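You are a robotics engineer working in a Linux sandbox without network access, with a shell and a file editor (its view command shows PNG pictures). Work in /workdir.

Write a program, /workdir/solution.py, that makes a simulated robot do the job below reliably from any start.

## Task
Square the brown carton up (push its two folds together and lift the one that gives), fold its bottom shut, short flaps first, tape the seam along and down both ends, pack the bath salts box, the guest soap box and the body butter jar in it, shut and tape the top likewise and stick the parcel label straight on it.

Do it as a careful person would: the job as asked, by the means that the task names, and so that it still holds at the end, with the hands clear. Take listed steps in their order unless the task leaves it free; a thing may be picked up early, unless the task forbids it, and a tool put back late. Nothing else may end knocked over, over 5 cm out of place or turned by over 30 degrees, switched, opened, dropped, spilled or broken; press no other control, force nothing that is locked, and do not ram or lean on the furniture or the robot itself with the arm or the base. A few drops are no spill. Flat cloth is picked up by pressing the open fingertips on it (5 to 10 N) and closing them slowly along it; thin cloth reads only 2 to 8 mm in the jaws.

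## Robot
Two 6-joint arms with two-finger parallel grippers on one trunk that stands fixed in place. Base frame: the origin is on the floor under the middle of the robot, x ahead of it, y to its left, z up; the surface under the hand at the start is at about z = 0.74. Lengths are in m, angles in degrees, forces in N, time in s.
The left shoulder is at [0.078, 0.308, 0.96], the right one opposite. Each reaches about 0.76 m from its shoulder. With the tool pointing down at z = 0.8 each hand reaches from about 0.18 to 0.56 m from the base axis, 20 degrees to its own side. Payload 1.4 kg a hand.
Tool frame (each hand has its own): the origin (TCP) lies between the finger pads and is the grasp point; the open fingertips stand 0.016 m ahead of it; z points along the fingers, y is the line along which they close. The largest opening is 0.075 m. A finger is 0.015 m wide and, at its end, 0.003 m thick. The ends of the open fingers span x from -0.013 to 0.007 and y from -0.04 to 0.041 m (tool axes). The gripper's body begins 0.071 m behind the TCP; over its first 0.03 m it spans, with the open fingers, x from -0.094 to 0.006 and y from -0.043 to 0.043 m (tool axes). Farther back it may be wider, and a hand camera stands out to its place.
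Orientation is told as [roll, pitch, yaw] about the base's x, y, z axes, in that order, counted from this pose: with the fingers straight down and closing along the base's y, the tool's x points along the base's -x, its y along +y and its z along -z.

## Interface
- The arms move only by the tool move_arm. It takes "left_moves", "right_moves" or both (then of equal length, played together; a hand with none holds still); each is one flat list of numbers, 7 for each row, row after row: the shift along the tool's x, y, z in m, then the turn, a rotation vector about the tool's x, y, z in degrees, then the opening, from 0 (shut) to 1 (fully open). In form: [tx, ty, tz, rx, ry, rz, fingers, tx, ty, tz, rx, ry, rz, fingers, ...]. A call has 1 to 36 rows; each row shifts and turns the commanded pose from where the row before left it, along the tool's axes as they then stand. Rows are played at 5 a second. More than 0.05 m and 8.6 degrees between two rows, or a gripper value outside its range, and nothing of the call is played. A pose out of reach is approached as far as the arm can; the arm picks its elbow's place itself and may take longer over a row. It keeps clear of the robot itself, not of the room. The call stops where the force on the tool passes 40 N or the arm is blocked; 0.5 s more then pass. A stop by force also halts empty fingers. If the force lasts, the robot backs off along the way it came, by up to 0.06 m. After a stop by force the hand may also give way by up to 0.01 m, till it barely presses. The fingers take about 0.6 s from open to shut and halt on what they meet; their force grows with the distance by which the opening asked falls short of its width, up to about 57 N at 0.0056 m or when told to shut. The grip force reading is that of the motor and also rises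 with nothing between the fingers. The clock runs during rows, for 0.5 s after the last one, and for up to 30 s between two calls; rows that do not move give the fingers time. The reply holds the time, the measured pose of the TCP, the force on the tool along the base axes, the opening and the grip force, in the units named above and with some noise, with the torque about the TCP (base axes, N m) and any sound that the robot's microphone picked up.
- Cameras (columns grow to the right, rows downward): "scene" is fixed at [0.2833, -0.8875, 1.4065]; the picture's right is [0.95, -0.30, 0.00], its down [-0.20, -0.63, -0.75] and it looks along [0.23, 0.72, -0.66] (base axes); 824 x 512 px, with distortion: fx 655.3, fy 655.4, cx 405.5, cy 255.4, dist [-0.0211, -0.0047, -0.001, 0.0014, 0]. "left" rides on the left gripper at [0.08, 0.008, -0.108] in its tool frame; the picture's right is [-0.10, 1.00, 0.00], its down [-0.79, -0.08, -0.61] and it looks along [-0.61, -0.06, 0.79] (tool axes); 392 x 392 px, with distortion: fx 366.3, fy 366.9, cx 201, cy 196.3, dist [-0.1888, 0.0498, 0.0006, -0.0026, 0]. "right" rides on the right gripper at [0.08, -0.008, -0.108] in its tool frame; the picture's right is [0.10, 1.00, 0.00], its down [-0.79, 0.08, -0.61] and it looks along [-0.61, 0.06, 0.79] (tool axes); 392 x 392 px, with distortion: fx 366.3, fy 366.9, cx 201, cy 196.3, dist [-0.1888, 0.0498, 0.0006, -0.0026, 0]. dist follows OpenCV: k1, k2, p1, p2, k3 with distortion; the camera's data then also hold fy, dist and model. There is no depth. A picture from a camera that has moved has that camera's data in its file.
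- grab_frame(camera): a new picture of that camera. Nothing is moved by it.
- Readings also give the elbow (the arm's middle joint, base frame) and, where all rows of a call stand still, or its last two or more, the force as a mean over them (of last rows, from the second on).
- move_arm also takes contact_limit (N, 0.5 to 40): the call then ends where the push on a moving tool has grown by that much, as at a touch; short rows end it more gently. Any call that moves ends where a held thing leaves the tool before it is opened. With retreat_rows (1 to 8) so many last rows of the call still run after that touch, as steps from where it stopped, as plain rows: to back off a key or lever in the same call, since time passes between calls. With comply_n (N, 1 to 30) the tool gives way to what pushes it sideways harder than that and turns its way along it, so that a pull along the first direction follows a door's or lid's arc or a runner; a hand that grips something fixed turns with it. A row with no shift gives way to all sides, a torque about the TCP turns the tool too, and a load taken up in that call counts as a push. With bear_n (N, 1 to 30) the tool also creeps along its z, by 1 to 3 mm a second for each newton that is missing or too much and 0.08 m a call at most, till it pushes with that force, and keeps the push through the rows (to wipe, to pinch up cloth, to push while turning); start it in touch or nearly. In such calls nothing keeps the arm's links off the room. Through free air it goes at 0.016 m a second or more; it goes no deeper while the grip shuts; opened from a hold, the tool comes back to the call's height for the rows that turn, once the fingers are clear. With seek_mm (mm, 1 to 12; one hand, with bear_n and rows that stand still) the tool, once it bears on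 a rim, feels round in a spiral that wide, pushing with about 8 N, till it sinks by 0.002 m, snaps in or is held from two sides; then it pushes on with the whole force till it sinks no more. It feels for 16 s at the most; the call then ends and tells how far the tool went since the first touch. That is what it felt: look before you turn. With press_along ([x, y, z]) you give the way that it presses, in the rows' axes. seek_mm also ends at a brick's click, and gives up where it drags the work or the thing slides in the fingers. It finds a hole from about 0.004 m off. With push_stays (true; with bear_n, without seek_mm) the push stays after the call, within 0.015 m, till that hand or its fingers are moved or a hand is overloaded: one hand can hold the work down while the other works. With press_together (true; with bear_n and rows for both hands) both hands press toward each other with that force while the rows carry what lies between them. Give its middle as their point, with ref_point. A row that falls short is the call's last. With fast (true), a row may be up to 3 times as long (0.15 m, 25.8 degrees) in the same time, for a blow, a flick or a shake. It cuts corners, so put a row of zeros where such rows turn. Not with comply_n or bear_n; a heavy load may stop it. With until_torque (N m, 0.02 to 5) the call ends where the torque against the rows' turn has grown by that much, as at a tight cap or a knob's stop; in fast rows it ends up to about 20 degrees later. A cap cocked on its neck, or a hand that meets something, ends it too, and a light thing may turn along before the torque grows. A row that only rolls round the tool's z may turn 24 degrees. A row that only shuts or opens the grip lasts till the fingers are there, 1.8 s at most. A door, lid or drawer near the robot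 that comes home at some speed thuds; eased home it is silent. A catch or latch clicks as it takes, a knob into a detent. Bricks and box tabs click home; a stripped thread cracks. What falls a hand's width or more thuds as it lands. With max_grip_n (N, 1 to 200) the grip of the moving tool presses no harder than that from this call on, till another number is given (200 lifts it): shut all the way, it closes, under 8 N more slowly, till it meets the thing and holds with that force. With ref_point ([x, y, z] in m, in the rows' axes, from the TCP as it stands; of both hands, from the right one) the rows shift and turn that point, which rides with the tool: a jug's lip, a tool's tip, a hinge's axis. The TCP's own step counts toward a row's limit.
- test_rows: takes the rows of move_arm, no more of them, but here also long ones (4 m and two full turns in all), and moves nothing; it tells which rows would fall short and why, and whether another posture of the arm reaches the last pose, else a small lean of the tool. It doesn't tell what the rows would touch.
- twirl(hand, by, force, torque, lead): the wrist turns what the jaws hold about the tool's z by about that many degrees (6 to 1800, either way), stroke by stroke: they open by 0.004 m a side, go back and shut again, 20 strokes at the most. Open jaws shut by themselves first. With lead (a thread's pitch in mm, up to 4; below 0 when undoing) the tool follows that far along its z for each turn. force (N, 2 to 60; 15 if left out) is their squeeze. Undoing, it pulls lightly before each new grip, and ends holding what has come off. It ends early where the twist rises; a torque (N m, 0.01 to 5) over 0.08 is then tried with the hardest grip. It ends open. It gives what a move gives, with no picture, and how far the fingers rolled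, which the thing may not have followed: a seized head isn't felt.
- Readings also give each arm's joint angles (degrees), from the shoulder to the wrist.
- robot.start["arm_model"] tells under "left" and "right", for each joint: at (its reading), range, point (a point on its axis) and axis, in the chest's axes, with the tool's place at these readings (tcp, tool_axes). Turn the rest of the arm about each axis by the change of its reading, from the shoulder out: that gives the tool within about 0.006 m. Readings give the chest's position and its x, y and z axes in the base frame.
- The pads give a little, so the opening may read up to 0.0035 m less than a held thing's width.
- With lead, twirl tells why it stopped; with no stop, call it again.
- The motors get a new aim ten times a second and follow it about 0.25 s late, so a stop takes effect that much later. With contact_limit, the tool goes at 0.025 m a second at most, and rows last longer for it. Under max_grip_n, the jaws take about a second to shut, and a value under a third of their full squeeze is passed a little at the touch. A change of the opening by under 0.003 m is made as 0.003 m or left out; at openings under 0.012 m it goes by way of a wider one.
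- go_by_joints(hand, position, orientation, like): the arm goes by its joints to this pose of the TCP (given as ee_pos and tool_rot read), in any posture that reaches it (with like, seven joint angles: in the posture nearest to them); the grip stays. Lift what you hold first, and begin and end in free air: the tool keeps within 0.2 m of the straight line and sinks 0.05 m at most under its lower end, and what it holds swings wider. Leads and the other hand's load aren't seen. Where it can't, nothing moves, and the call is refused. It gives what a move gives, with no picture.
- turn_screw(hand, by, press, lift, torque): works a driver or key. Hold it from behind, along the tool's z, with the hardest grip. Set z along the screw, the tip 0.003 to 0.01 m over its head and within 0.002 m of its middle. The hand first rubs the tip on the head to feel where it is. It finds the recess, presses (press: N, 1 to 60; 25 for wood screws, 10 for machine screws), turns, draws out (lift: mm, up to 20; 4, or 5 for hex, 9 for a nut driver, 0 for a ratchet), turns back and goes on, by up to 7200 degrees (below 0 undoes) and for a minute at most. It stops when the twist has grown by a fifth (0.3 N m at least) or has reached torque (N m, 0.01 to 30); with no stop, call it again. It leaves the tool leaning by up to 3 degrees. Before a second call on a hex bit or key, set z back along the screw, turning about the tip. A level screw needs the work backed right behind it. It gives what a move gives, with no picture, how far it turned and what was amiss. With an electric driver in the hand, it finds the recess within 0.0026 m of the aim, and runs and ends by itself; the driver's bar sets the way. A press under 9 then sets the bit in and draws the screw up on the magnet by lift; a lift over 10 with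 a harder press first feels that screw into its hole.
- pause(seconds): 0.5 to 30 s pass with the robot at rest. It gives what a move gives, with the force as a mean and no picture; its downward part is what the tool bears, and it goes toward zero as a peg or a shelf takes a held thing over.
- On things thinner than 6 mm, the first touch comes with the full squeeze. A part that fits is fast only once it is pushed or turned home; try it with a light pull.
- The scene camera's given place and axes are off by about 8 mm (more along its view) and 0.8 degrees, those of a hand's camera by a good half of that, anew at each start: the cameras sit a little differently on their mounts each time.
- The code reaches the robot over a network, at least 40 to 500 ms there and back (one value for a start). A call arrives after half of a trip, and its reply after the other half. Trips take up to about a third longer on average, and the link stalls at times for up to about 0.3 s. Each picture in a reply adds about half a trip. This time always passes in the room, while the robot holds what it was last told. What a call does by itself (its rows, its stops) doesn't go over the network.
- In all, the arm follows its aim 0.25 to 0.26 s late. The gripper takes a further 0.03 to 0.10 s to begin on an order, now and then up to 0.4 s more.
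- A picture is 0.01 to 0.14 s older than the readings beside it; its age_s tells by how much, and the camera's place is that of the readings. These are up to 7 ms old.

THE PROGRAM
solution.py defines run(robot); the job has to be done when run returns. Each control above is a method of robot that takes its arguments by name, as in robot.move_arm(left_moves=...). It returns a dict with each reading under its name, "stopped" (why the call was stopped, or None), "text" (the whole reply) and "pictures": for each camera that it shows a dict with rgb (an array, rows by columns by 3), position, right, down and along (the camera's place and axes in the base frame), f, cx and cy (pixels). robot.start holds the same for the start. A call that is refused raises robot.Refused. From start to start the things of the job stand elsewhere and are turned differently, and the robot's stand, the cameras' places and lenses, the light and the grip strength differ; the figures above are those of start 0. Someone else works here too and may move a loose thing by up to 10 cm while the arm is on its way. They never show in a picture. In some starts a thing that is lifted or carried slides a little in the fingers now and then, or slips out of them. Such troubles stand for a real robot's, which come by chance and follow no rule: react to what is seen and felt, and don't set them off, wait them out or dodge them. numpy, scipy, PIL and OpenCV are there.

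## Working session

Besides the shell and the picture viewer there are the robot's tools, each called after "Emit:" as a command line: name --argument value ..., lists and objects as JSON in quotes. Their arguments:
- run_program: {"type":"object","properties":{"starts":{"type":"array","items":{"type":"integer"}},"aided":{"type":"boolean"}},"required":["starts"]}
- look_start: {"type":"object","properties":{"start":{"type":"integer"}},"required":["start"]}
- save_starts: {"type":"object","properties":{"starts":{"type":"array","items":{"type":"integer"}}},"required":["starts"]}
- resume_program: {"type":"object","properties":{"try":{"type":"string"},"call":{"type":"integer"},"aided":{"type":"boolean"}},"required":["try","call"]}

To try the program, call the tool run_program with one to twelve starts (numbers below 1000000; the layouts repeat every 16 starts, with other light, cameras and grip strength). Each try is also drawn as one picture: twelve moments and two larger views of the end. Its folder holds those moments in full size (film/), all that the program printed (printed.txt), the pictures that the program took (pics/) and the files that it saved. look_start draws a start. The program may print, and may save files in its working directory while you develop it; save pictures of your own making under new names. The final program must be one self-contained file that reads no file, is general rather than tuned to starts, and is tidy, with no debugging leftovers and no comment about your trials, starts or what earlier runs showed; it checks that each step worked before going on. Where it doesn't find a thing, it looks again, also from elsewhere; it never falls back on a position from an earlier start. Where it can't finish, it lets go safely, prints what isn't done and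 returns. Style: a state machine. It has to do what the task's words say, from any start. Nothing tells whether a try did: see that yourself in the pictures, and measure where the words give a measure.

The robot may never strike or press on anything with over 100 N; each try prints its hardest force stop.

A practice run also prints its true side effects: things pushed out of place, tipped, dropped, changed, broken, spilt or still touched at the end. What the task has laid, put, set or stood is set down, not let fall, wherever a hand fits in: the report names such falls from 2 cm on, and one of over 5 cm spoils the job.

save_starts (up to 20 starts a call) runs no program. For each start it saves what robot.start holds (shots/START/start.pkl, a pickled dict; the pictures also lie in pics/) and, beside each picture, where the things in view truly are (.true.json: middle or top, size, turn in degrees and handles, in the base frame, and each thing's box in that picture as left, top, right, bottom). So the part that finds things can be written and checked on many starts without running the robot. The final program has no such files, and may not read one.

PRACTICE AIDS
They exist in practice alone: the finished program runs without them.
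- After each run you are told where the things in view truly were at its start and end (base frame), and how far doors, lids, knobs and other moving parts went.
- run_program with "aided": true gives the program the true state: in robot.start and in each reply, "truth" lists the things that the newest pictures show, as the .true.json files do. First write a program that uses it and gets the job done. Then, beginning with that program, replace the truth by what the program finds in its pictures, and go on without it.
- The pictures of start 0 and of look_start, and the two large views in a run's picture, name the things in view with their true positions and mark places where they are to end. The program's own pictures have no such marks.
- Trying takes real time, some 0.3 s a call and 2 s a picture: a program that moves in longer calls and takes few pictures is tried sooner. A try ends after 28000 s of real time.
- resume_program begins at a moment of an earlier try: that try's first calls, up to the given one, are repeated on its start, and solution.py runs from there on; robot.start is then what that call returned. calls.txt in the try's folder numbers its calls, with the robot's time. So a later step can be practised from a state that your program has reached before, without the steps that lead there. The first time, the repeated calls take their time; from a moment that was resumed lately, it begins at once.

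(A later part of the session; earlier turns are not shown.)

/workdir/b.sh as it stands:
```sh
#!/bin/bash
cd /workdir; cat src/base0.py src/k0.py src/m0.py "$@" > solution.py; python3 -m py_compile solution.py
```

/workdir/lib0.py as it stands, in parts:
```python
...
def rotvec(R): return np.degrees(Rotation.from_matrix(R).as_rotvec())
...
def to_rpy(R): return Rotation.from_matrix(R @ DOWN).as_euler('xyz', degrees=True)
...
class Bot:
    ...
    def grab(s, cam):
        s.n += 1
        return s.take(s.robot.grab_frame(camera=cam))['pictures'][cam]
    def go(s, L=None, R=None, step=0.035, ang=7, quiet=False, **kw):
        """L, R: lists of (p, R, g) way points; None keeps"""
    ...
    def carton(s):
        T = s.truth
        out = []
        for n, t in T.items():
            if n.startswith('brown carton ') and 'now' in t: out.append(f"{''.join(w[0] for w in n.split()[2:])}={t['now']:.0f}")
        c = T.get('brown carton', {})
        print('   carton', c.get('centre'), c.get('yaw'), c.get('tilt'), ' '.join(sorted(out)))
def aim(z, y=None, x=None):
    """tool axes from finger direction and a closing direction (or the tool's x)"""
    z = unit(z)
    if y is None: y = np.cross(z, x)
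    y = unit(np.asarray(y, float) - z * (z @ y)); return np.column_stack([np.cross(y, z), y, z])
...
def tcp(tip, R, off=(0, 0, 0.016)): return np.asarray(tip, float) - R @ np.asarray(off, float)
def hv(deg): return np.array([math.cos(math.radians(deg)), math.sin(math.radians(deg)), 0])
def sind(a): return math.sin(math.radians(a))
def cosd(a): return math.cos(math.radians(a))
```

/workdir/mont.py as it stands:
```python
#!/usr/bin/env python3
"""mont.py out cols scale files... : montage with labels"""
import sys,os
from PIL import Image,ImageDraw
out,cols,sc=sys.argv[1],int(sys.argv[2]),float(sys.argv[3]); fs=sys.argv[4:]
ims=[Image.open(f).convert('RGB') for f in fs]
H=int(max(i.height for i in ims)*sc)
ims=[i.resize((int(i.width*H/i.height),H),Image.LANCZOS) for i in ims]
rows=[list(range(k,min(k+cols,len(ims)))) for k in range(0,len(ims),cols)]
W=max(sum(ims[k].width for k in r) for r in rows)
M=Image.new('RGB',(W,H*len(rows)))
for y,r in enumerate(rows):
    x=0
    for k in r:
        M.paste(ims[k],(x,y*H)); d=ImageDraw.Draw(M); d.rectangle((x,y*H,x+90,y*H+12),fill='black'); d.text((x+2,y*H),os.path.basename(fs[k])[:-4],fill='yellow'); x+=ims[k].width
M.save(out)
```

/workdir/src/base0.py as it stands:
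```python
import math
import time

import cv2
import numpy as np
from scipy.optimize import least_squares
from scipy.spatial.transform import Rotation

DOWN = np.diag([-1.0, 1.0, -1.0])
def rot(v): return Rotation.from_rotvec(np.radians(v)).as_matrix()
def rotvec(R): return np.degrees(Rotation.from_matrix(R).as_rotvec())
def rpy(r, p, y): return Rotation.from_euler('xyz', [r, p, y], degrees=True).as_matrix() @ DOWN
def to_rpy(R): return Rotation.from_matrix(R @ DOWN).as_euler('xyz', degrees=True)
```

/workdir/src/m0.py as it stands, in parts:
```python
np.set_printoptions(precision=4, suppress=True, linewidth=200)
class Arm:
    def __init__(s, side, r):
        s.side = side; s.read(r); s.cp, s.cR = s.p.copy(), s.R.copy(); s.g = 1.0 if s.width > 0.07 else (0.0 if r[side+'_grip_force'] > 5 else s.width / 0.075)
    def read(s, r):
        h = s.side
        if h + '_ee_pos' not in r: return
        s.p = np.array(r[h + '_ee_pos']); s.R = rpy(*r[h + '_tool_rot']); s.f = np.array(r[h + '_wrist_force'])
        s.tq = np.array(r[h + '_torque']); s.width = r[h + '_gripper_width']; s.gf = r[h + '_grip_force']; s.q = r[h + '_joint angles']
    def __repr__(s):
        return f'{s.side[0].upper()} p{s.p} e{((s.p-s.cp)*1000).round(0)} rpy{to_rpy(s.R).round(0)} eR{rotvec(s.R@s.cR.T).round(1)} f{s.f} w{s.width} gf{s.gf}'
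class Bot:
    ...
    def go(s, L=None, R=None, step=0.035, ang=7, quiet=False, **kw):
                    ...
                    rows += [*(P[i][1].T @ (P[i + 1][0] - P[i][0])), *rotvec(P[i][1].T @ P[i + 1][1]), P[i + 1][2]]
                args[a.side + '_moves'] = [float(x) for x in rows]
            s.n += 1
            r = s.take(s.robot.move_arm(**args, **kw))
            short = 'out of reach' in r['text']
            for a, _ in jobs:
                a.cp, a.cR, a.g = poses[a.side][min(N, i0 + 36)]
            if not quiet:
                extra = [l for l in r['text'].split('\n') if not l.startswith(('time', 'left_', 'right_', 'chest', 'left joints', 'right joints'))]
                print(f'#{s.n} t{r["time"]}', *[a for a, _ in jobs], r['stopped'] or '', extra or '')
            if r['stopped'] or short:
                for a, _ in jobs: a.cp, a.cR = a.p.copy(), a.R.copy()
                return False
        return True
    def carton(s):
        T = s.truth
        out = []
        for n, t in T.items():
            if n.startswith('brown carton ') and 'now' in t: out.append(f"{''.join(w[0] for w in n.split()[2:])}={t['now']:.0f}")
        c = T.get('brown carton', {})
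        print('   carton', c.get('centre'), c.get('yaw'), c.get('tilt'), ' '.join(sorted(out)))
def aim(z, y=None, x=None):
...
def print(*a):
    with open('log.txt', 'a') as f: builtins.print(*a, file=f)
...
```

```bash
cd /workdir; d=$(ls -d runs/* | tail -1); cat $d/log.txt | cut -c1-250; ./mont.py v/a.png 4 0.55 $(ls $d/pics/*scene.png | tail -n +2)
```

```text
  !! margin right -99.0
#1 t4.1 L p[ 0.4779 -0.0469  0.9041] e[-3.  1.  1.] rpy[-27. -24.   0.] eR[ 0.1  0.5 -0.6] f[-7.4  4.7 -1.2] w0.0 gf41.4 R p[ 0.4864 -0.489   0.8804] e[-8. 11.  5.] rpy[  1.   7. -85.] eR[-1.2 -0.7  4. ] f[-7.   3.7 -0.7] w0.0601 gf0.0  ['right hand 
#2 t5.7 L p[ 0.4787 -0.0463  0.7737] e[-2.  2.  1.] rpy[-26. -23.   0.] eR[0.6 0.9 0.4] f[-0.4 -0.3  2.9] w0.0 gf41.8 R p[ 0.488  -0.4874  0.7911] e[-6. 13. 16.] rpy[  0.  11. -85.] eR[ 3.6  0.8 -0.2] f[-9.   3.3 17.9] w0.0596 gf0.0  
#3 t6.7 L p[ 0.4828 -0.0489  0.7748] e[ 2. -1.  2.] rpy[-27. -24.   1.] eR[-0.1 -0.1  0.4] f[-1.3  1.1  3. ] w0.0 gf42.0 R p[ 0.4881 -0.4872  0.7909] e[-6. 13. 16.] rpy[  0.  11. -85.] eR[ 3.9  0.7 -0.2] f[-8.7  2.8 17.5] w0.0596 gf0.1  
#6 t9.1 L p[ 0.4831 -0.0485  0.753 ] e[ 2. -1.  2.] rpy[-26. -24.   1.] eR[0.1 0.2 0.4] f[-4.4  2.4  3.8] w0.0 gf40.9 R p[ 0.4851 -0.4843  0.7823] e[-9. 16. 28.] rpy[  0.  13. -85.] eR[ 5.6  0.9 -0.2] f[-4.  -4.7 33. ] w0.0594 gf0.1  
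   carton [0.489, -0.187, 0.742] -89.0 0 bbf=0 btf=0 bw=178 fbf=0 ftf=0 lbf=0 ltf=0 lw=2 rbf=-0 rtf=-0 rw=2
#8 t12.0 R p[ 0.495  -0.4584  0.7676] e[ 1.  5. 12.] rpy[  2.  10. -85.] eR[ 2.7 -1.  -0.2] f[-9.   5.   2.4] w0.0601 gf0.2 stopped in row 7 (right hand): the force on the tool passed its limit at 40 N (the readings are from after the stop); the comm
   carton [0.49, -0.185, 0.746] -90.0 2 bbf=0 btf=0 bw=178 fbf=0 ftf=0 lbf=0 ltf=0 lw=2 rbf=0 rtf=-0 rw=2
#12 t14.6 R p[ 0.4927 -0.4591  0.7807] e[-1. -1. -2.] rpy[ -0.  11. -88.] eR[-0.2  0.4  1. ] f[ 2.4 -1.7 -0.2] w0.0601 gf0.0  ['stops so far: 1, the hardest at 40 N']
   carton [0.49, -0.185, 0.742] -90.0 0 bbf=0 btf=0 bw=178 fbf=0 ftf=0 lbf=0 ltf=0 lw=2 rbf=0 rtf=-0 rw=2
#14 t16.4 R p[ 0.4932 -0.4535  0.8042] e[-0. -2. -6.] rpy[ -0.  13. -88.] eR[-0.6  0.3  0.7] f[ 0.2  0.  -2.8] w0.0601 gf0.1  ['stops so far: 1, the hardest at 40 N']
   carton [0.49, -0.185, 0.742] -90.0 0 bbf=0 btf=0 bw=178 fbf=0 ftf=0 lbf=0 ltf=0 lw=2 rbf=0 rtf=-0 rw=2
#16 t18.7 R p[ 0.492  -0.4348  0.8418] e[-1. -2. -6.] rpy[ -0.  18. -88.] eR[-0.5  0.4  0.8] f[-0.1 -0.5 -2.3] w0.0601 gf0.0  ['stops so far: 1, the hardest at 40 N']
   carton [0.49, -0.185, 0.742] -90.0 0 bbf=0 btf=0 bw=178 fbf=0 ftf=0 lbf=0 ltf=0 lw=2 rbf=0 rtf=-0 rw=2
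#18 t20.9 R p[ 0.4918 -0.4069  0.8723] e[-1. -2. -7.] rpy[ -1.  21. -88.] eR[-0.6  0.5  0.8] f[ 1.6 -1.4 -2.4] w0.0601 gf0.1  ['stops so far: 1, the hardest at 40 N']
   carton [0.49, -0.185, 0.742] -90.0 0 bbf=0 btf=0 bw=178 fbf=0 ftf=0 lbf=0 ltf=0 lw=2 rbf=0 rtf=-0 rw=2
#20 t23.4 R p[ 0.4909 -0.3579  0.9017] e[-1. -2. -5.] rpy[ -1.  26. -88.] eR[-0.7  0.4  0.8] f[ 9.3 -4.  -0.3] w0.0601 gf0.0  ['stops so far: 1, the hardest at 40 N']
   carton [0.49, -0.185, 0.742] -90.0 0 bbf=0 btf=0 bw=178 fbf=0 ftf=0 lbf=0 ltf=0 lw=2 rbf=0 rtf=0 rw=2
#22 t25.8 R p[ 0.4874 -0.3019  0.9115] e[-4. -2. -4.] rpy[ -1.  30. -89.] eR[-0.7  1.   1. ] f[ 9.1 -3.8  0.3] w0.0601 gf0.1  ['stops so far: 1, the hardest at 40 N']
   carton [0.49, -0.185, 0.742] -90.0 0 bbf=0 btf=0 bw=178 fbf=0 ftf=0 lbf=0 ltf=0 lw=2 rbf=0 rtf=0 rw=2
#24 t28.1 R p[ 0.4864 -0.2599  0.9044] e[-4. -2. -5.] rpy[ -1.  33. -89.] eR[-0.6  1.   0.9] f[ 8.  -3.2 -0.7] w0.0601 gf0.0  ['stops so far: 1, the hardest at 40 N']
   carton [0.49, -0.185, 0.742] -90.0 0 bbf=0 btf=0 bw=178 fbf=0 ftf=0 lbf=0 ltf=0 lw=2 rbf=0 rtf=0 rw=2
  !! margin right -1.3766914111541837
#26 t31.3 R p[ 0.4928 -0.352   0.9087] e[ 1.  6. -1.] rpy[  0.  34. -89.] eR[ 0.2 -0.2 -0.3] f[-9.   5.3 -0.6] w0.0601 gf0.0  ['right hand out of reach, approached as far as the arm can: row 10 (row 10: joint 4 at its end (1 is at the shoulder); shor
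   carton [0.49, -0.185, 0.742] -90.0 0 bbf=0 btf=0 bw=178 fbf=0 ftf=0 lbf=0 ltf=0 lw=2 rbf=0 rtf=0 rw=2
   carton [0.49, -0.185, 0.742] -90.0 0 bbf=0 btf=0 bw=178 fbf=0 ftf=0 lbf=0 ltf=0 lw=2 rbf=0 rtf=0 rw=2
```

View /workdir/v/a.png

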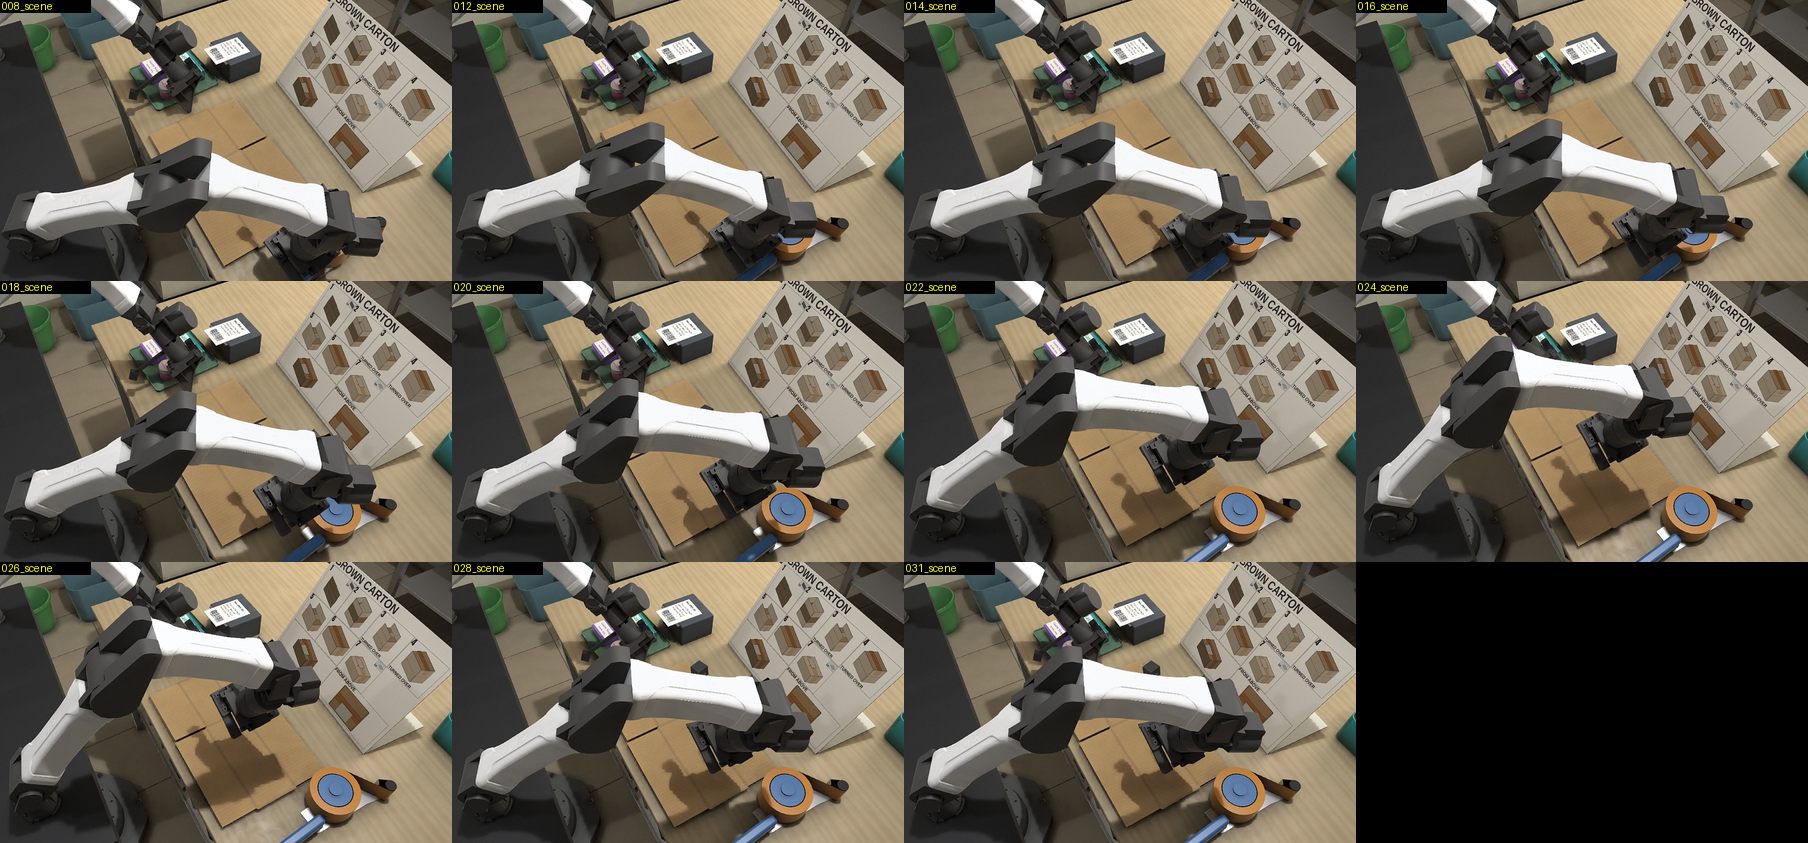

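```bash
cd /workdir; cat > exp/e4.py <<'EOF'
def run(robot):
    b=Bot(robot)
    c=b.truth['brown carton']; u=hv(c['yaw']); v=np.cross(Z,u); O=np.array(c['centre'])-0.12*u-0.025*v; O[2]=0.74
    RL=aim(-Z+0.55*u+0.45*v,-u)
    RR=aim(-Z-0.1*u+0.35*v,x=-u)
    F=O+0.41*u; H=O+0.24*u
    pl=O-0.012*u
    b.go(L=(tcp(pl+0.12*Z,RL),RL,0),R=(tcp(F+0.015*u+0.12*Z,RR,(0.006,0,0.016)),RR,0))
    b.go(L=(tcp(pl+0.02*Z,RL),),R=(tcp(F+0.015*u+0.02*Z,RR,(0.006,0,0.016)),))
    b.go(L=(tcp(pl-0.006*Z,RL),),R=(tcp(F+0.015*u-0.004*Z,RR,(0.006,0,0.016)),),step=0.006)
    b.grab('scene');b.carton()
    b.go(R=(tcp(F-0.022*u-0.002*Z,RR,(0.006,0,0.016)),),step=0.006)
    b.grab('right');b.grab('left');b.grab('scene');b.carton()
    for a in (5,10,20,35,50,70,90,105):
        R=aim(-Z-(0.1+a/150)*u+0.35*v,x=-u)
        b.go(R=(tcp(H-0.02*u+0.165*(cosd(a)*u+sind(a)*Z),R,(0.006,0,0.016)),R),step=0.01)
        b.grab('scene');b.carton()
    b.go(R=(b.R.cp+0.08*u-0.03*Z,),step=0.01)
    b.grab('scene');b.carton()
    robot.pause(seconds=5)
    b.grab('scene');b.carton()
EOF
./b.sh exp/e4.py; cat > last.sh <<'EOF'
#!/bin/bash
# last.sh cam cols scale [sed-range]
cd /workdir; d=$(ls -d runs/* | tail -1); cat $d/log.txt | sed -e "s/\['stops so far[^]]*\]//" -e 's/  */ /g' | cut -c1-${W:-220}; tail -5 $d/printed.txt | cut -c1-200
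[ -n "$1" ] && ./mont.py v/a.png $2 $3 $(ls $d/pics/*$1.png | sed -n "${4:-2,\$p}")
EOF
chmod +x last.sh
```

```text
(no output)
```

Emit:
run_program --starts '[8]' --aided true

```text
start 8: the program ran to its end; ended at 39 s after 28 calls; force stops 1, the hardest at 40 N; side effects: pc carton left is still touched; pc carton right is still touched; picture: runs/007_start8/film.png
truly, at the start (base frame, m): brown carton middle [0.489, -0.187, 0.742], turned -89.0 degrees; bath salts box middle [0.554, 0.103, 0.763], turned -86.0 degrees; brown carton inside top [0.445, -0.187, 0.828], turned -89.0 degrees; guest soap box middle [0.457, 0.139, 0.759], turned -86.0 degrees; body butter jar middle [0.463, 0.042, 0.764], turned -86.0 degrees; parcel label middle [0.664, 0.054, 0.815], turned -90.0 degrees; brown carton left bottom flap middle [0.399, -0.153, 0.749], turned to 0.0 degrees (shut 90.0, open 0.0); brown carton front bottom flap middle [0.395, -0.188, 0.742], turned to 0.0 degrees (shut 90.0, open 0.0); brown carton left wall middle [0.488, -0.151, 0.749], turned to 2.0 degrees (shut 90.0, open 0.0); brown carton back bottom flap middle [0.398, -0.358, 0.752], turned to 0.0 degrees (shut 90.0, open 0.0); brown carton right bottom flap middle [0.403, -0.393, 0.745], turned to -0.0 degrees (shut 90.0, open 0.0); brown carton back wall middle [0.492, -0.356, 0.752], turned to 178.0 degrees (shut 90.0, open 0.0); brown carton left top flap middle [0.578, -0.15, 0.749], turned to 0.0 degrees (shut 90.0, open 0.0); brown carton front top flap middle [0.583, -0.185, 0.742], turned to 0.0 degrees (shut 90.0, open 0.0); brown carton right wall middle [0.493, -0.392, 0.745], turned to 2.0 degrees (shut 90.0, open 0.0); brown carton back top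 flap middle [0.586, -0.355, 0.752], turned to 0.0 degrees (shut 90.0, open 0.0)
truly, at the end (base frame, m): brown carton middle [0.499, -0.132, 0.766], turned -92.0 degrees; bath salts box middle [0.554, 0.103, 0.763], turned -87.0 degrees; brown carton inside top [0.455, -0.113, 0.851], turned -92.0 degrees; guest soap box middle [0.457, 0.139, 0.759], turned -87.0 degrees; body butter jar middle [0.467, 0.052, 0.764], turned -82.0 degrees; parcel label middle [0.664, 0.054, 0.815], turned -90.0 degrees; brown carton right wall middle [0.492, -0.307, 0.854], turned to 36.6 degrees (shut 90.0, open 0.0); brown carton right bottom flap middle [0.403, -0.303, 0.854], turned to -0.0 degrees (shut 90.0, open 0.0); brown carton left wall middle [0.502, -0.069, 0.808], turned to 36.6 degrees (shut 90.0, open 0.0); toiletries tray middle [0.504, 0.1, 0.745], turned -87.0 degrees; brown carton back wall middle [0.495, -0.244, 0.896], turned to 143.4 degrees (shut 90.0, open 0.0); brown carton left bottom flap middle [0.412, -0.066, 0.808], turned to 0.0 degrees (shut 90.0, open 0.0); brown carton right top flap middle [0.582, -0.31, 0.854], turned to -0.0 degrees (shut 90.0, open 0.0); brown carton back bottom flap middle [0.401, -0.24, 0.896], turned to -0.0 degrees (shut 90.0, open 0.0); brown carton left top flap middle [0.592, -0.073, 0.808], turned to 0.0 degrees (shut 90.0, open 0.0); brown carton front bottom flap middle [0.406, -0.128, 0.766], turned to 0.1 degrees (shut 90.0, open 0.0)
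truly, parts that move: brown carton left bottom flap turns from 90 (shut) to 0 (open) degrees: 0 at the start, 0 to 0 on the way, 0 at the end; brown carton front bottom flap turns from 90 (shut) to 0 (open) degrees: 0 at the start, 0 to 0.1 on the way, 0.1 at the end; brown carton left wall turns from 90 (shut) to 0 (open) degrees: 2 at the start, 2 to 46.8 on the way, 36.6 at the end; brown carton back bottom flap turns from 90 (shut) to 0 (open) degrees: 0 at the start, 0 to 0 on the way, -0 at the end; brown carton right bottom flap turns from 90 (shut) to 0 (open) degrees: -0 at the start, -0 to -0 on the way, -0 at the end; brown carton back wall turns from 90 (shut) to 0 (open) degrees: 178 at the start, 133.2 to 178 on the way, 143.4 at the end; brown carton left top flap turns from 90 (shut) to 0 (open) degrees: 0 at the start, 0 to 0 on the way, 0 at the end; brown carton front top flap turns from 90 (shut) to 0 (open) degrees: 0 at the start, 0 to 0 on the way, 0 at the end
```

```bash
cd /workdir; ./last.sh scene 4 0.5
```

```text
#1 t3.7 L p[ 0.4503 -0.0462 0.8739] e[-5. 2. 1.] rpy[-26. -24. -0.] eR[ 0.6 0.6 -0.9] f[-5. 3.1 -0.4] w0.0 gf41.4 R p[ 0.4598 -0.4995 0.8746] e[-5. 0. 0.] rpy[ 18. 4. -86.] eR[-0.7 0.8 1.1] f[-5.1 3.5 -0.7] w0.0 gf41.7 
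#2 t5.1 L p[ 0.4488 -0.0458 0.7739] e[-7. 3. 1.] rpy[-25. -23. 0.] eR[ 1. 1.3 -0.4] f[-0.2 -0.4 2.9] w0.0 gf41.8 R p[ 0.4592 -0.498 0.7765] e[-5. 2. 2.] rpy[ 18. 5. -87.] eR[0.2 1.4 0.2] f[-0.7 -0.1 1.9] w0.0 gf41.7 
#3 t6.8 L p[ 0.4516 -0.0494 0.7521] e[-4. -1. 5.] rpy[-27. -23. 0.] eR[-0.1 0.8 -0.6] f[-6.7 6.4 10.3] w0.0 gf41.9 R p[ 0.4625 -0.5003 0.7558] e[-2. -0. 5.] rpy[ 19. 5. -87.] eR[0.2 0.3 0.1] f[-6.8 2. 9.9] w0.0 gf42.1 
 carton [0.489, -0.187, 0.742] -89.0 0 bbf=0 btf=0 bw=178 fbf=0 ftf=0 lbf=0 ltf=0 lw=2 rbf=-0 rtf=-0 rw=2
#5 t9.4 R p[ 0.4672 -0.4831 0.7551] e[ 3. -20. 3.] rpy[ 20. 0. -88.] eR[-4.8 -0.5 -0.6] f[-5.1 -8.6 12.9] w0.0 gf41.6 
 carton [0.489, -0.186, 0.742] -89.0 0 bbf=0 btf=0 bw=178 fbf=0 ftf=0 lbf=0 ltf=0 lw=2 rbf=-0 rtf=-0 rw=2
#9 t11.9 R p[ 0.4655 -0.4683 0.7639] e[ 2. -8. -5.] rpy[ 19. 4. -87.] eR[-2.9 -0. -0.5] f[ 0. -1.2 -4.3] w0.0 gf41.6 
 carton [0.491, -0.173, 0.744] -90.0 1 bbf=0 btf=0 bw=178 fbf=0 ftf=0 lbf=0 ltf=0 lw=2 rbf=-0 rtf=-0 rw=2
#11 t13.4 R p[ 0.4663 -0.4678 0.7779] e[ 2. -9. -5.] rpy[ 19. 6. -87.] eR[-2.7 0.1 -1.1] f[ 2.1 -3.3 -3.5] w0.0 gf42.1 
 carton [0.491, -0.173, 0.748] -90.0 3 bbf=0 btf=0 bw=178 fbf=0 ftf=0 lbf=0 ltf=0 lw=2 rbf=-0 rtf=-0 rw=2
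#13 t15.3 R p[ 0.4681 -0.465 0.804 ] e[ 4. -13. -6.] rpy[ 20. 8. -86.] eR[-3.9 -0.1 -1.3] f[ 0.9 -4.6 -3.4] w0.0 gf41.8 
 carton [0.491, -0.172, 0.755] -90.0 6 bbf=0 btf=0 bw=178 fbf=0 ftf=0 lbf=0 ltf=0 lw=2 rbf=-0 rtf=-0 rw=2
#15 t17.5 R p[ 0.4722 -0.4576 0.839 ] e[ 8. -24. -8.] rpy[ 20. 10. -85.] eR[-6.6 -0.9 -1.9] f[ 0.5 -7.8 -0.9] w0.0 gf41.6 
 carton [0.493, -0.171, 0.765] -89.0 11 bbf=0 btf=0 bw=178 fbf=0 ftf=0 lbf=0 ltf=0 lw=2 rbf=-0 rtf=-0 rw=2
#17 t19.8 R p[ 0.4804 -0.446 0.8671] e[ 17. -41. -11.] rpy[ 23. 9. -83.] eR[-11.6 -3.4 -2.1] f[ 3.8 -15.3 2.1] w0.0 gf41.6 
 carton [0.495, -0.166, 0.774] -88.0 16 bbf=0 btf=0 bw=178 fbf=0 ftf=0 lbf=0 ltf=0 lw=2 rbf=-0 rtf=-0 rw=2
#19 t22.2 R p[ 0.4916 -0.4139 0.8912] e[ 28. -57. -14.] rpy[ 25. 10. -82.] eR[-16. -5.6 -3.5] f[ 0.7 -21.6 5.4] w0.0 gf41.6 
 carton [0.501, -0.143, 0.782] -87.0 20 bbf=0 btf=0 bw=178 fbf=0 ftf=0 lbf=0 ltf=0 lw=2 rbf=-0 rtf=-0 rw=2
#21 t24.8 R p[ 0.4929 -0.3801 0.8951] e[ 30. -79. -19.] rpy[ 25. 11. -82.] eR[-19.8 -6.1 -5.9] f[-3.1 1. -1.4] w0.0 gf0.0 stopped in row 6 (right hand): the force on the tool passed its limit at 40 N (the readings are fr
 carton [0.51, -0.132, 0.758] -87.0 8 bbf=-0 btf=-0 bw=145 fbf=0 ftf=0 lbf=0 ltf=0 lw=35 rbf=-0 rtf=-0 rw=2
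#23 t28.7 R p[ 0.4676 -0.2699 0.9006] e[ 5. -11. -7.] rpy[ 24. 30. -75.] eR[-4.3 -1.3 0.1] f[-0.6 -0.5 2.4] w0.0 gf0.1 
 carton [0.499, -0.125, 0.791] -92.0 24 bbf=-0 btf=-0 bw=137 fbf=0 ftf=0 lbf=0 ltf=0 lw=43 rbf=-0 rtf=-0 rw=43
#25 t31.7 R p[ 0.4686 -0.3467 0.8735] e[ 5. -8. -5.] rpy[ 23. 32. -76.] eR[-3.1 -0.4 -0.4] f[-5.4 4.2 0.6] w0.0 gf0.0 
 carton [0.499, -0.132, 0.766] -92.0 12 bbf=-0 btf=-0 bw=143 fbf=0 ftf=0 lbf=0 ltf=0 lw=37 rbf=-0 rtf=-0 rw=37
 carton [0.499, -0.132, 0.766] -92.0 12 bbf=-0 btf=0 bw=143 fbf=0 ftf=0 lbf=0 ltf=0 lw=37 rbf=-0 rtf=-0 rw=37
```

View /workdir/v/a.png

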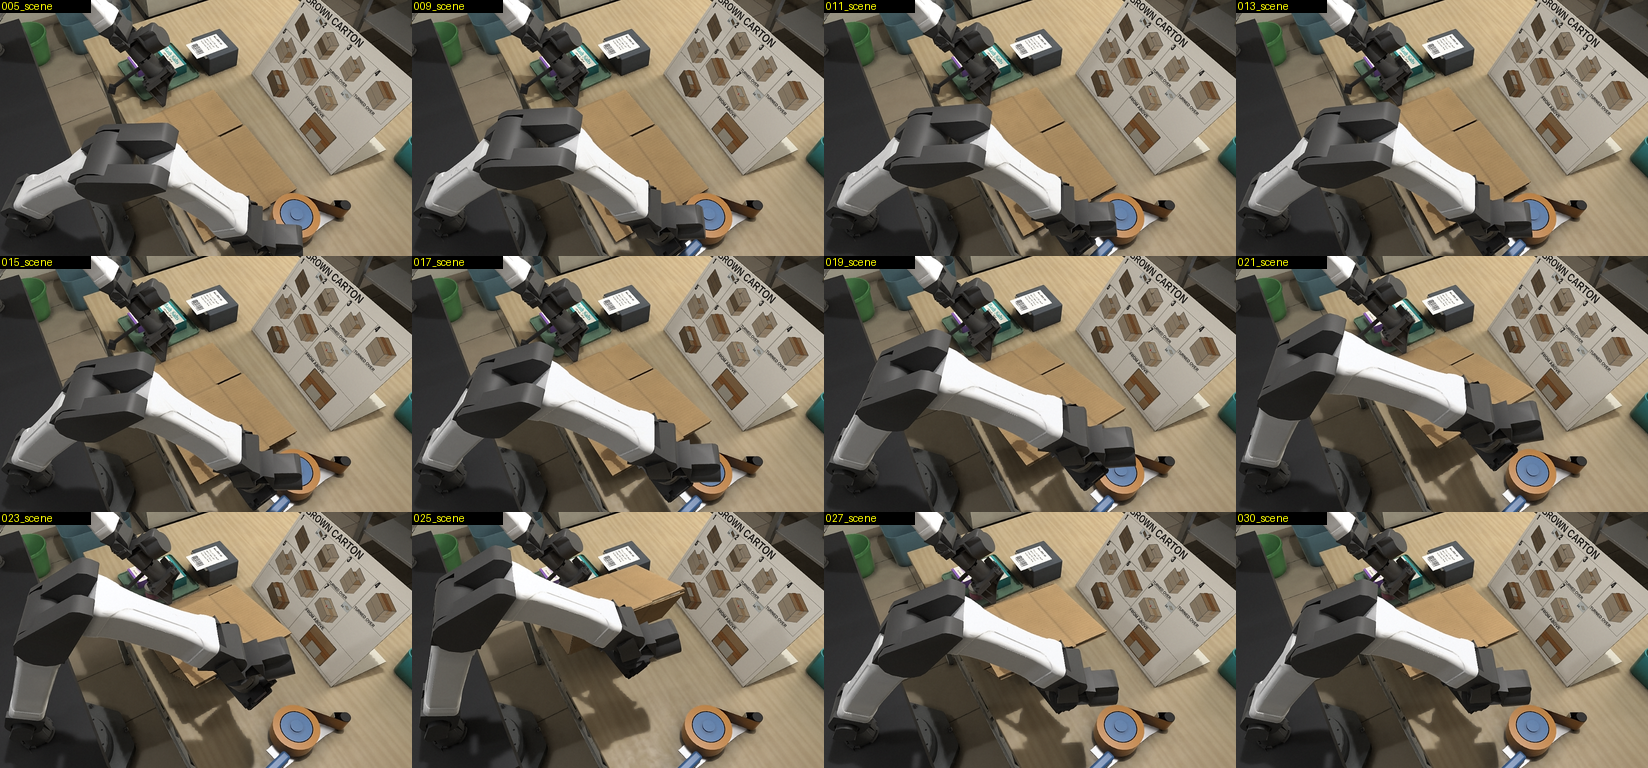

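```bash
cd /workdir; cat > exp/e4.py <<'EOF'
def run(robot):
    b=Bot(robot)
    c=b.truth['brown carton']; u=hv(c['yaw']); v=np.cross(Z,u); O=np.array(c['centre'])-0.12*u-0.02*v; O[2]=0.74
    RL=aim(-Z+0.8*u+0.45*v,-u)
    RR=aim(-Z-0.1*u+0.35*v,x=-u)
    F=O+0.41*u; H=O+0.24*u
    pl=O-0.010*u
    off=(0.006,0,0.016)
    b.go(L=(tcp(pl+0.12*Z,RL),RL,0),R=(tcp(F+0.015*u+0.12*Z,RR,off),RR,0))
    b.go(L=(tcp(pl+0.02*Z,RL),),R=(tcp(F+0.015*u+0.02*Z,RR,off),))
    b.go(L=(tcp(pl-0.012*Z,RL),),R=(tcp(F+0.015*u+0.001*Z,RR,off),),step=0.006)
    b.go(R=(tcp(F-0.02*u+0.001*Z,RR,off),),step=0.006)
    b.grab('scene');b.carton()
    for k in range(8):
        b.go(R=(tcp(F-(0.025+0.007*k)*u+0.015*Z,RR,off),),step=0.006)
        b.grab('right');b.grab('scene');b.carton();print(b.L)
        if b.truth['brown carton left wall']['now']>10: break
EOF
./b.sh exp/e4.py
```

```text
(no output)
```

Emit:
run_program --starts '[8]' --aided true

```text
start 8: the program ran to its end; ended at 26 s after 29 calls; force stops 0; side effects: pc carton back is still touched; pc carton left is still touched; pc balm is still touched; picture: runs/008_start8/film.png
truly, at the start (base frame, m): brown carton middle [0.489, -0.187, 0.742], turned -89.0 degrees; bath salts box middle [0.554, 0.103, 0.763], turned -86.0 degrees; brown carton inside top [0.445, -0.187, 0.828], turned -89.0 degrees; guest soap box middle [0.457, 0.139, 0.759], turned -86.0 degrees; body butter jar middle [0.463, 0.042, 0.764], turned -86.0 degrees; parcel label middle [0.664, 0.054, 0.815], turned -90.0 degrees; brown carton left bottom flap middle [0.399, -0.153, 0.749], turned to 0.0 degrees (shut 90.0, open 0.0); brown carton front bottom flap middle [0.395, -0.188, 0.742], turned to 0.0 degrees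 (shut 90.0, open 0.0); brown carton left wall middle [0.488, -0.151, 0.749], turned to 2.0 degrees (shut 90.0, open 0.0); brown carton back bottom flap middle [0.398, -0.358, 0.752], turned to 0.0 degrees (shut 90.0, open 0.0); brown carton right bottom flap middle [0.403, -0.393, 0.745], turned to -0.0 degrees (shut 90.0, open 0.0); brown carton back wall middle [0.492, -0.356, 0.752], turned to 178.0 degrees (shut 90.0, open 0.0); brown carton left top flap middle [0.578, -0.15, 0.749], turned to 0.0 degrees (shut 90.0, open 0.0); brown carton front top flap middle [0.583, -0.185, 0.742], turned to 0.0 degrees (shut 90.0, open 0.0); brown carton right wall middle [0.493, -0.392, 0.745], turned to 2.0 degrees (shut 90.0, open 0.0); brown carton back top flap middle [0.586, -0.355, 0.752], turned to 0.0 degrees (shut 90.0, open 0.0)
truly, at the end (base frame, m): bath salts box middle [0.555, 0.104, 0.763], turned -86.0 degrees; brown carton inside top [0.453, -0.171, 0.832], turned -88.0 degrees; guest soap box middle [0.458, 0.14, 0.759], turned -86.0 degrees; body butter jar middle [0.475, 0.042, 0.764], turned -86.0 degrees; parcel label middle [0.664, 0.054, 0.815], turned -90.0 degrees; brown carton left wall middle [0.496, -0.137, 0.751], turned to 2.0 degrees (shut 90.0, open 0.0); blue tape gun middle [0.533, -0.551, 0.769], turned 11.0 degrees; brown carton right bottom flap middle [0.414, -0.381, 0.756], turned to -0.0 degrees (shut 90.0, open 0.0); brown carton left bottom flap middle [0.406, -0.141, 0.751], turned to 0.0 degrees (shut 90.0, open 0.0); brown carton back wall middle [0.503, -0.342, 0.762], turned to 178.0 degrees (shut 90.0, open 0.0); brown carton back bottom flap middle [0.409, -0.345, 0.761], turned to 0.0 degrees (shut 90.0, open 0.0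); brown carton left top flap middle [0.586, -0.134, 0.751], turned to 0.0 degrees (shut 90.0, open 0.0); brown carton right top flap middle [0.594, -0.374, 0.756], turned to -0.0 degrees (shut 90.0, open 0.0); toiletries tray middle [0.505, 0.101, 0.745], turned -86.0 degrees; brown carton back top flap middle [0.597, -0.339, 0.762], turned to 0.0 degrees (shut 90.0, open 0.0); brown carton front top flap middle [0.591, -0.17, 0.746], turned to 0.0 degrees (shut 90.0, open 0.0)
truly, parts that move: brown carton left bottom flap turns from 90 (shut) to 0 (open) degrees: 0 at the start, 0 to 0 on the way, 0 at the end; brown carton front bottom flap turns from 90 (shut) to 0 (open) degrees: 0 at the start, 0 to 0 on the way, 0 at the end; brown carton left wall turns from 90 (shut) to 0 (open) degrees: 2 at the start, 2 to 2 on the way, 2 at the end; brown carton back bottom flap turns from 90 (shut) to 0 (open) degrees: 0 at the start, 0 to 0 on the way, 0 at the end; brown carton right bottom flap turns from 90 (shut) to 0 (open) degrees: -0 at the start, -0 to -0 on the way, -0 at the end; brown carton back wall turns from 90 (shut) to 0 (open) degrees: 178 at the start, 178 to 178 on the way, 178 at the end; brown carton left top flap turns from 90 (shut) to 0 (open) degrees: 0 at the start, 0 to 0 on the way, 0 at the end; brown carton front top flap turns from 90 (shut) to 0 (open) degrees: 0 at the start, 0 to 0 on the way, 0 at the end
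```

```bash
cd /workdir; ./last.sh right 4 0.8 
```

```text
#1 t3.9 L p[ 0.4582 -0.0441 0.8705] e[-3. 4. -1.] rpy[-35. -24. -0.] eR[ 1. 0.4 -0.5] f[-4.9 2.6 0. ] w0.0 gf41.4 R p[ 0.4653 -0.499 0.8745] e[-4. 1. -0.] rpy[ 19. 4. -86.] eR[-0.7 0.7 1. ] f[-5.3 3.6 -0.6] w0.0 gf41.7 
#2 t5.3 L p[ 0.456 -0.0452 0.7711] e[-5. 3. -1.] rpy[-35. -23. 0.] eR[ 1.1 1.1 -0.2] f[ 0.2 -0.2 2.8] w0.0 gf41.8 R p[ 0.4642 -0.4978 0.7764] e[-5. 2. 2.] rpy[ 18. 5. -87.] eR[0.1 1.3 0.3] f[-0.6 0.2 1.9] w0.0 gf41.7 
#3 t7.2 L p[ 0.4666 -0.0538 0.7528] e[ 5. -6. 13.] rpy[-38. -26. 2.] eR[-1.7 -1.4 -0.1] f[-5.4 4.1 16.6] w0.0 gf41.9 R p[ 0.4684 -0.5003 0.7572] e[-1. -0. 2.] rpy[ 19. 5. -87.] eR[-0.5 0.4 0.4] f[-0.6 -0.2 2.6] w0.0 gf42
#4 t9.2 R p[ 0.4718 -0.4771 0.756 ] e[ 3. -12. 0.] rpy[ 20. 2. -87.] eR[-2.9 -0.4 -0.2] f[ 1.1 -7.2 3.7] w0.0 gf41.6 
 carton [0.489, -0.183, 0.742] -89.0 0 bbf=0 btf=0 bw=178 fbf=0 ftf=0 lbf=0 ltf=0 lw=2 rbf=-0 rtf=-0 rw=2
#6 t11.0 R p[ 0.4743 -0.4737 0.7667] e[ 6. -14. -3.] rpy[ 20. 2. -88.] eR[-3.3 -1. -0.3] f[ 5.3 -8.7 -3. ] w0.0 gf41.3 
 carton [0.49, -0.18, 0.745] -89.0 1 bbf=0 btf=0 bw=178 fbf=0 ftf=0 lbf=0 ltf=0 lw=2 rbf=-0 rtf=-0 rw=2
L p[ 0.4678 -0.0548 0.7534] e[ 7. -7. 14.] rpy[-38. -26. 2.] eR[-2. -1.7 -0.2] f[-4.2 2.3 14.8] w0.0 gf41.9
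#9 t13.1 R p[ 0.474 -0.4718 0.7663] e[ 5. -19. -3.] rpy[ 20. 0. -88.] eR[-4.7 -0.8 -0.8] f[ 4.4 -10.4 -3.1] w0.0 gf42.1 
 carton [0.49, -0.18, 0.745] -89.0 1 bbf=0 btf=0 bw=178 fbf=0 ftf=0 lbf=0 ltf=0 lw=2 rbf=-0 rtf=-0 rw=2
L p[ 0.4679 -0.0549 0.7536] e[ 7. -7. 14.] rpy[-38. -26. 2.] eR[-2. -1.7 -0.1] f[-4. 2.4 14.9] w0.0 gf40.8
#12 t15.1 R p[ 0.4755 -0.4696 0.7665] e[ 7. -24. -3.] rpy[ 20. -1. -89.] eR[-5.8 -0.9 -1.3] f[ 4. -11.9 -3.2] w0.0 gf41.5 
 carton [0.49, -0.18, 0.745] -89.0 1 bbf=0 btf=0 bw=178 fbf=0 ftf=0 lbf=0 ltf=0 lw=2 rbf=-0 rtf=-0 rw=2
L p[ 0.4681 -0.0547 0.7536] e[ 7. -7. 14.] rpy[-38. -26. 2.] eR[-2. -1.7 -0.1] f[-3.6 3.9 14.9] w0.0 gf41.6
#15 t17.1 R p[ 0.4771 -0.4673 0.767 ] e[ 9. -28. -3.] rpy[ 20. -2. -89.] eR[-6.9 -1.3 -1.6] f[ 4. -13.7 -3.2] w0.0 gf41.6 
 carton [0.49, -0.18, 0.745] -89.0 1 bbf=0 btf=0 bw=178 fbf=0 ftf=0 lbf=0 ltf=0 lw=2 rbf=-0 rtf=-0 rw=2
L p[ 0.4689 -0.0539 0.7535] e[ 8. -6. 14.] rpy[-38. -26. 2.] eR[-2. -1.7 0. ] f[-3.7 4.4 15.5] w0.0 gf41.6
#18 t19.1 R p[ 0.4789 -0.4657 0.7671] e[ 11. -34. -2.] rpy[ 21. -3. -89.] eR[-8.2 -1.6 -2.1] f[ 4.3 -14.1 -3. ] w0.0 gf41.9 
 carton [0.49, -0.18, 0.745] -89.0 1 bbf=0 btf=0 bw=178 fbf=0 ftf=0 lbf=0 ltf=0 lw=2 rbf=-0 rtf=-0 rw=2
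L p[ 0.4695 -0.0534 0.7535] e[ 8. -5. 14.] rpy[-38. -26. 2.] eR[-2. -1.7 0.1] f[-3.2 5.5 16. ] w0.0 gf41.4
#21 t21.1 R p[ 0.48 -0.464 0.7673] e[ 12. -39. -2.] rpy[ 21. -5. -90.] eR[-9.6 -1.8 -2.6] f[ 4.3 -16.1 -2.4] w0.0 gf41.9 
 carton [0.49, -0.18, 0.745] -89.0 1 bbf=0 btf=0 bw=178 fbf=0 ftf=0 lbf=0 ltf=0 lw=2 rbf=-0 rtf=-0 rw=2
L p[ 0.4698 -0.0528 0.7534] e[ 9. -5. 14.] rpy[-38. -26. 2.] eR[-1.9 -1.8 0.3] f[-3.8 6.6 17.2] w0.0 gf41.9
#24 t23.2 R p[ 0.4813 -0.4624 0.7681] e[ 13. -45. -1.] rpy[ 21. -6. -90.] eR[-11. -2.2 -3.2] f[ 4.4 -17. -1.7] w0.0 gf42.0 
 carton [0.49, -0.18, 0.745] -89.0 1 bbf=0 btf=0 bw=178 fbf=0 ftf=0 lbf=0 ltf=0 lw=2 rbf=-0 rtf=-0 rw=2
L p[ 0.4702 -0.0524 0.7535] e[ 9. -4. 14.] rpy[-38. -26. 2.] eR[-1.9 -1.8 0.3] f[-3.4 7.8 18.1] w0.0 gf41.4
#27 t25.2 R p[ 0.4827 -0.4607 0.7681] e[ 15. -50. -1.] rpy[ 22. -7. -91.] eR[-12.3 -2.4 -3.6] f[ 4.2 -18.7 -2.2] w0.0 gf41.6 
 carton [0.49, -0.18, 0.745] -89.0 1 bbf=0 btf=0 bw=178 fbf=0 ftf=0 lbf=0 ltf=0 lw=2 rbf=-0 rtf=-0 rw=2
L p[ 0.4707 -0.0515 0.7534] e[ 9. -3. 14.] rpy[-38. -26. 2.] eR[-1.8 -1.7 0.4] f[-2.5 9.4 17.5] w0.0 gf41.6
```

```bash
cd /workdir; python3 - <<'EOF'
s=open('src/m0.py').read()
s=s.replace("""return f'{s.side[0].upper()} p{s.p} e{((s.p-s.cp)*1000).round(0)} rpy{to_rpy(s.R).round(0)} eR{rotvec(s.R@s.cR.T).round(1)} f{s.f} w{s.width} gf{s.gf}'""",
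"""return f'{s.side[0].upper()} p{I(s.p*1000)} e{I((s.p-s.cp)*1000)} eR{I(rotvec(s.R@s.cR.T))} f{I(s.f)} w{s.width*1000:.0f}'""")
s=s.replace("class Arm:","def I(a): return '('+','.join(str(int(round(x))) for x in a)+')'\nclass Arm:")
s=s.replace("""print('   carton', c.get('centre'), c.get('yaw'), c.get('tilt'), ' '.join(sorted(out)))""","""print('   carton', I(np.array(c.get('centre',[0]))*1000), c.get('yaw'), c.get('tilt'), ' '.join(o for o in sorted(out) if not o.endswith(('=0','=-0'))))""")
s=s.replace("'left joints', 'right joints'","'left joints', 'right joints', 'stops so far'")
open('src/m0.py','w').write(s)
EOF
cat > exp/e4.py <<'EOF'
def run(robot):
    b=Bot(robot)
    c=b.truth['brown carton']; u=hv(c['yaw']); v=np.cross(Z,u); O=np.array(c['centre'])-0.12*u-0.02*v; O[2]=0.74
    RL=aim(-Z+0.55*u+0.45*v,-u)
    RR=aim(-Z-0.15*u+0.35*v,x=-u)
    F=O+0.41*u; H=O+0.24*u
    pl=O-0.010*u
    off=(0.006,0,0.016)
    b.go(L=(tcp(pl+0.12*Z,RL),RL,0),R=(tcp(F+0.015*u+0.12*Z,RR,off),RR,0))
    b.go(L=(tcp(pl+0.02*Z,RL),),R=(tcp(F+0.015*u+0.02*Z,RR,off),))
    b.go(L=(tcp(pl-0.012*Z,RL),),R=(tcp(F+0.015*u+0.001*Z,RR,off),),step=0.006)
    b.go(R=(tcp(F-0.03*u+0.001*Z,RR,off),),step=0.006)
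    b.grab('scene');b.carton()
    for k in range(7):
        b.go(L=(tcp(pl-0.012*Z+0.004*k*u,RL),),R=(tcp(F-(0.06+0.009*k)*u+0.03*Z-0.003*k*v,RR,off),),step=0.006)
        b.grab('scene');b.carton()
        if b.truth['brown carton left wall']['now']>4: break
EOF
./b.sh exp/e4.py
```

```text
(no output)
```

Emit:
run_program --starts '[8]' --aided true

```text
start 8: the program ran to its end; ended at 19 s after 15 calls; force stops 0; side effects: pc carton is still touched; pc carton back is still touched; pc carton left is still touched; picture: runs/009_start8/film.png
truly, at the start (base frame, m): brown carton middle [0.489, -0.187, 0.742], turned -89.0 degrees; bath salts box middle [0.554, 0.103, 0.763], turned -86.0 degrees; brown carton inside top [0.445, -0.187, 0.828], turned -89.0 degrees; guest soap box middle [0.457, 0.139, 0.759], turned -86.0 degrees; body butter jar middle [0.463, 0.042, 0.764], turned -86.0 degrees; parcel label middle [0.664, 0.054, 0.815], turned -90.0 degrees; brown carton left bottom flap middle [0.399, -0.153, 0.749], turned to 0.0 degrees (shut 90.0, open 0.0); brown carton front bottom flap middle [0.395, -0.188, 0.742], turned to 0.0 degrees (shut 90.0, open 0.0); brown carton left wall middle [0.488, -0.151, 0.749], turned to 2.0 degrees (shut 90.0, open 0.0); brown carton back bottom flap middle [0.398, -0.358, 0.752], turned to 0.0 degrees (shut 90.0, open 0.0); brown carton right bottom flap middle [0.403, -0.393, 0.745], turned to -0.0 degrees (shut 90.0, open 0.0); brown carton back wall middle [0.492, -0.356, 0.752], turned to 178.0 degrees (shut 90.0, open 0.0); brown carton left top flap middle [0.578, -0.15, 0.749], turned to 0.0 degrees (shut 90.0, open 0.0); brown carton front top flap middle [0.583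, -0.185, 0.742], turned to 0.0 degrees (shut 90.0, open 0.0); brown carton right wall middle [0.493, -0.392, 0.745], turned to 2.0 degrees (shut 90.0, open 0.0); brown carton back top flap middle [0.586, -0.355, 0.752], turned to 0.0 degrees (shut 90.0, open 0.0)
truly, at the end (base frame, m): bath salts box middle [0.554, 0.103, 0.763], turned -86.0 degrees; brown carton inside top [0.45, -0.171, 0.828], turned -89.0 degrees; guest soap box middle [0.457, 0.139, 0.759], turned -86.0 degrees; body butter jar middle [0.463, 0.042, 0.764], turned -86.0 degrees; parcel label middle [0.664, 0.054, 0.815], turned -90.0 degrees; brown carton left wall middle [0.494, -0.133, 0.763], turned to 11.9 degrees (shut 90.0, open 0.0); brown carton right bottom flap middle [0.408, -0.376, 0.759], turned to -0.0 degrees (shut 90.0, open 0.0); brown carton left bottom flap middle [0.404, -0.135, 0.763], turned to 0.0 degrees (shut 90.0, open 0.0); blue tape gun middle [0.533, -0.551, 0.769], turned 11.0 degrees; brown carton back wall middle [0.497, -0.337, 0.781], turned to 168.1 degrees (shut 90.0, open 0.0); brown carton left top flap middle [0.584, -0.132, 0.763], turned to 0.0 degrees (shut 90.0, open 0.0); brown carton back bottom flap middle [0.404, -0.338, 0.781], turned to 0.0 degrees (shut 90.0, open 0.0); brown carton right top flap middle [0.588, -0.372, 0.759], turned to -0.0 degrees (shut 90.0, open 0.0); toiletries tray middle [0.504, 0.1, 0.745], turned -86.0 degrees; brown carton front bottom flap middle [0.4, -0.172, 0.742], turned to 0.0 degrees (shut 90.0, open 0.0); brown carton back top flap middle [0.591, -0.335, 0.781], turned to 0.0 degrees (shut 90.0, open 0.0)
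truly, parts that move: brown carton left bottom flap turns from 90 (shut) to 0 (open) degrees: 0 at the start, 0 to 0 on the way, 0 at the end; brown carton front bottom flap turns from 90 (shut) to 0 (open) degrees: 0 at the start, 0 to 0 on the way, 0 at the end; brown carton left wall turns from 90 (shut) to 0 (open) degrees: 2 at the start, 2 to 11.9 on the way, 11.9 at the end; brown carton back bottom flap turns from 90 (shut) to 0 (open) degrees: 0 at the start, 0 to 0 on the way, 0 at the end; brown carton right bottom flap turns from 90 (shut) to 0 (open) degrees: -0 at the start, -0 to -0 on the way, -0 at the end; brown carton back wall turns from 90 (shut) to 0 (open) degrees: 178 at the start, 168.1 to 178 on the way, 168.1 at the end; brown carton left top flap turns from 90 (shut) to 0 (open) degrees: 0 at the start, 0 to 0 on the way, 0 at the end; brown carton front top flap turns from 90 (shut) to 0 (open) degrees: 0 at the start, 0 to 0 on the way, 0 at the end
```

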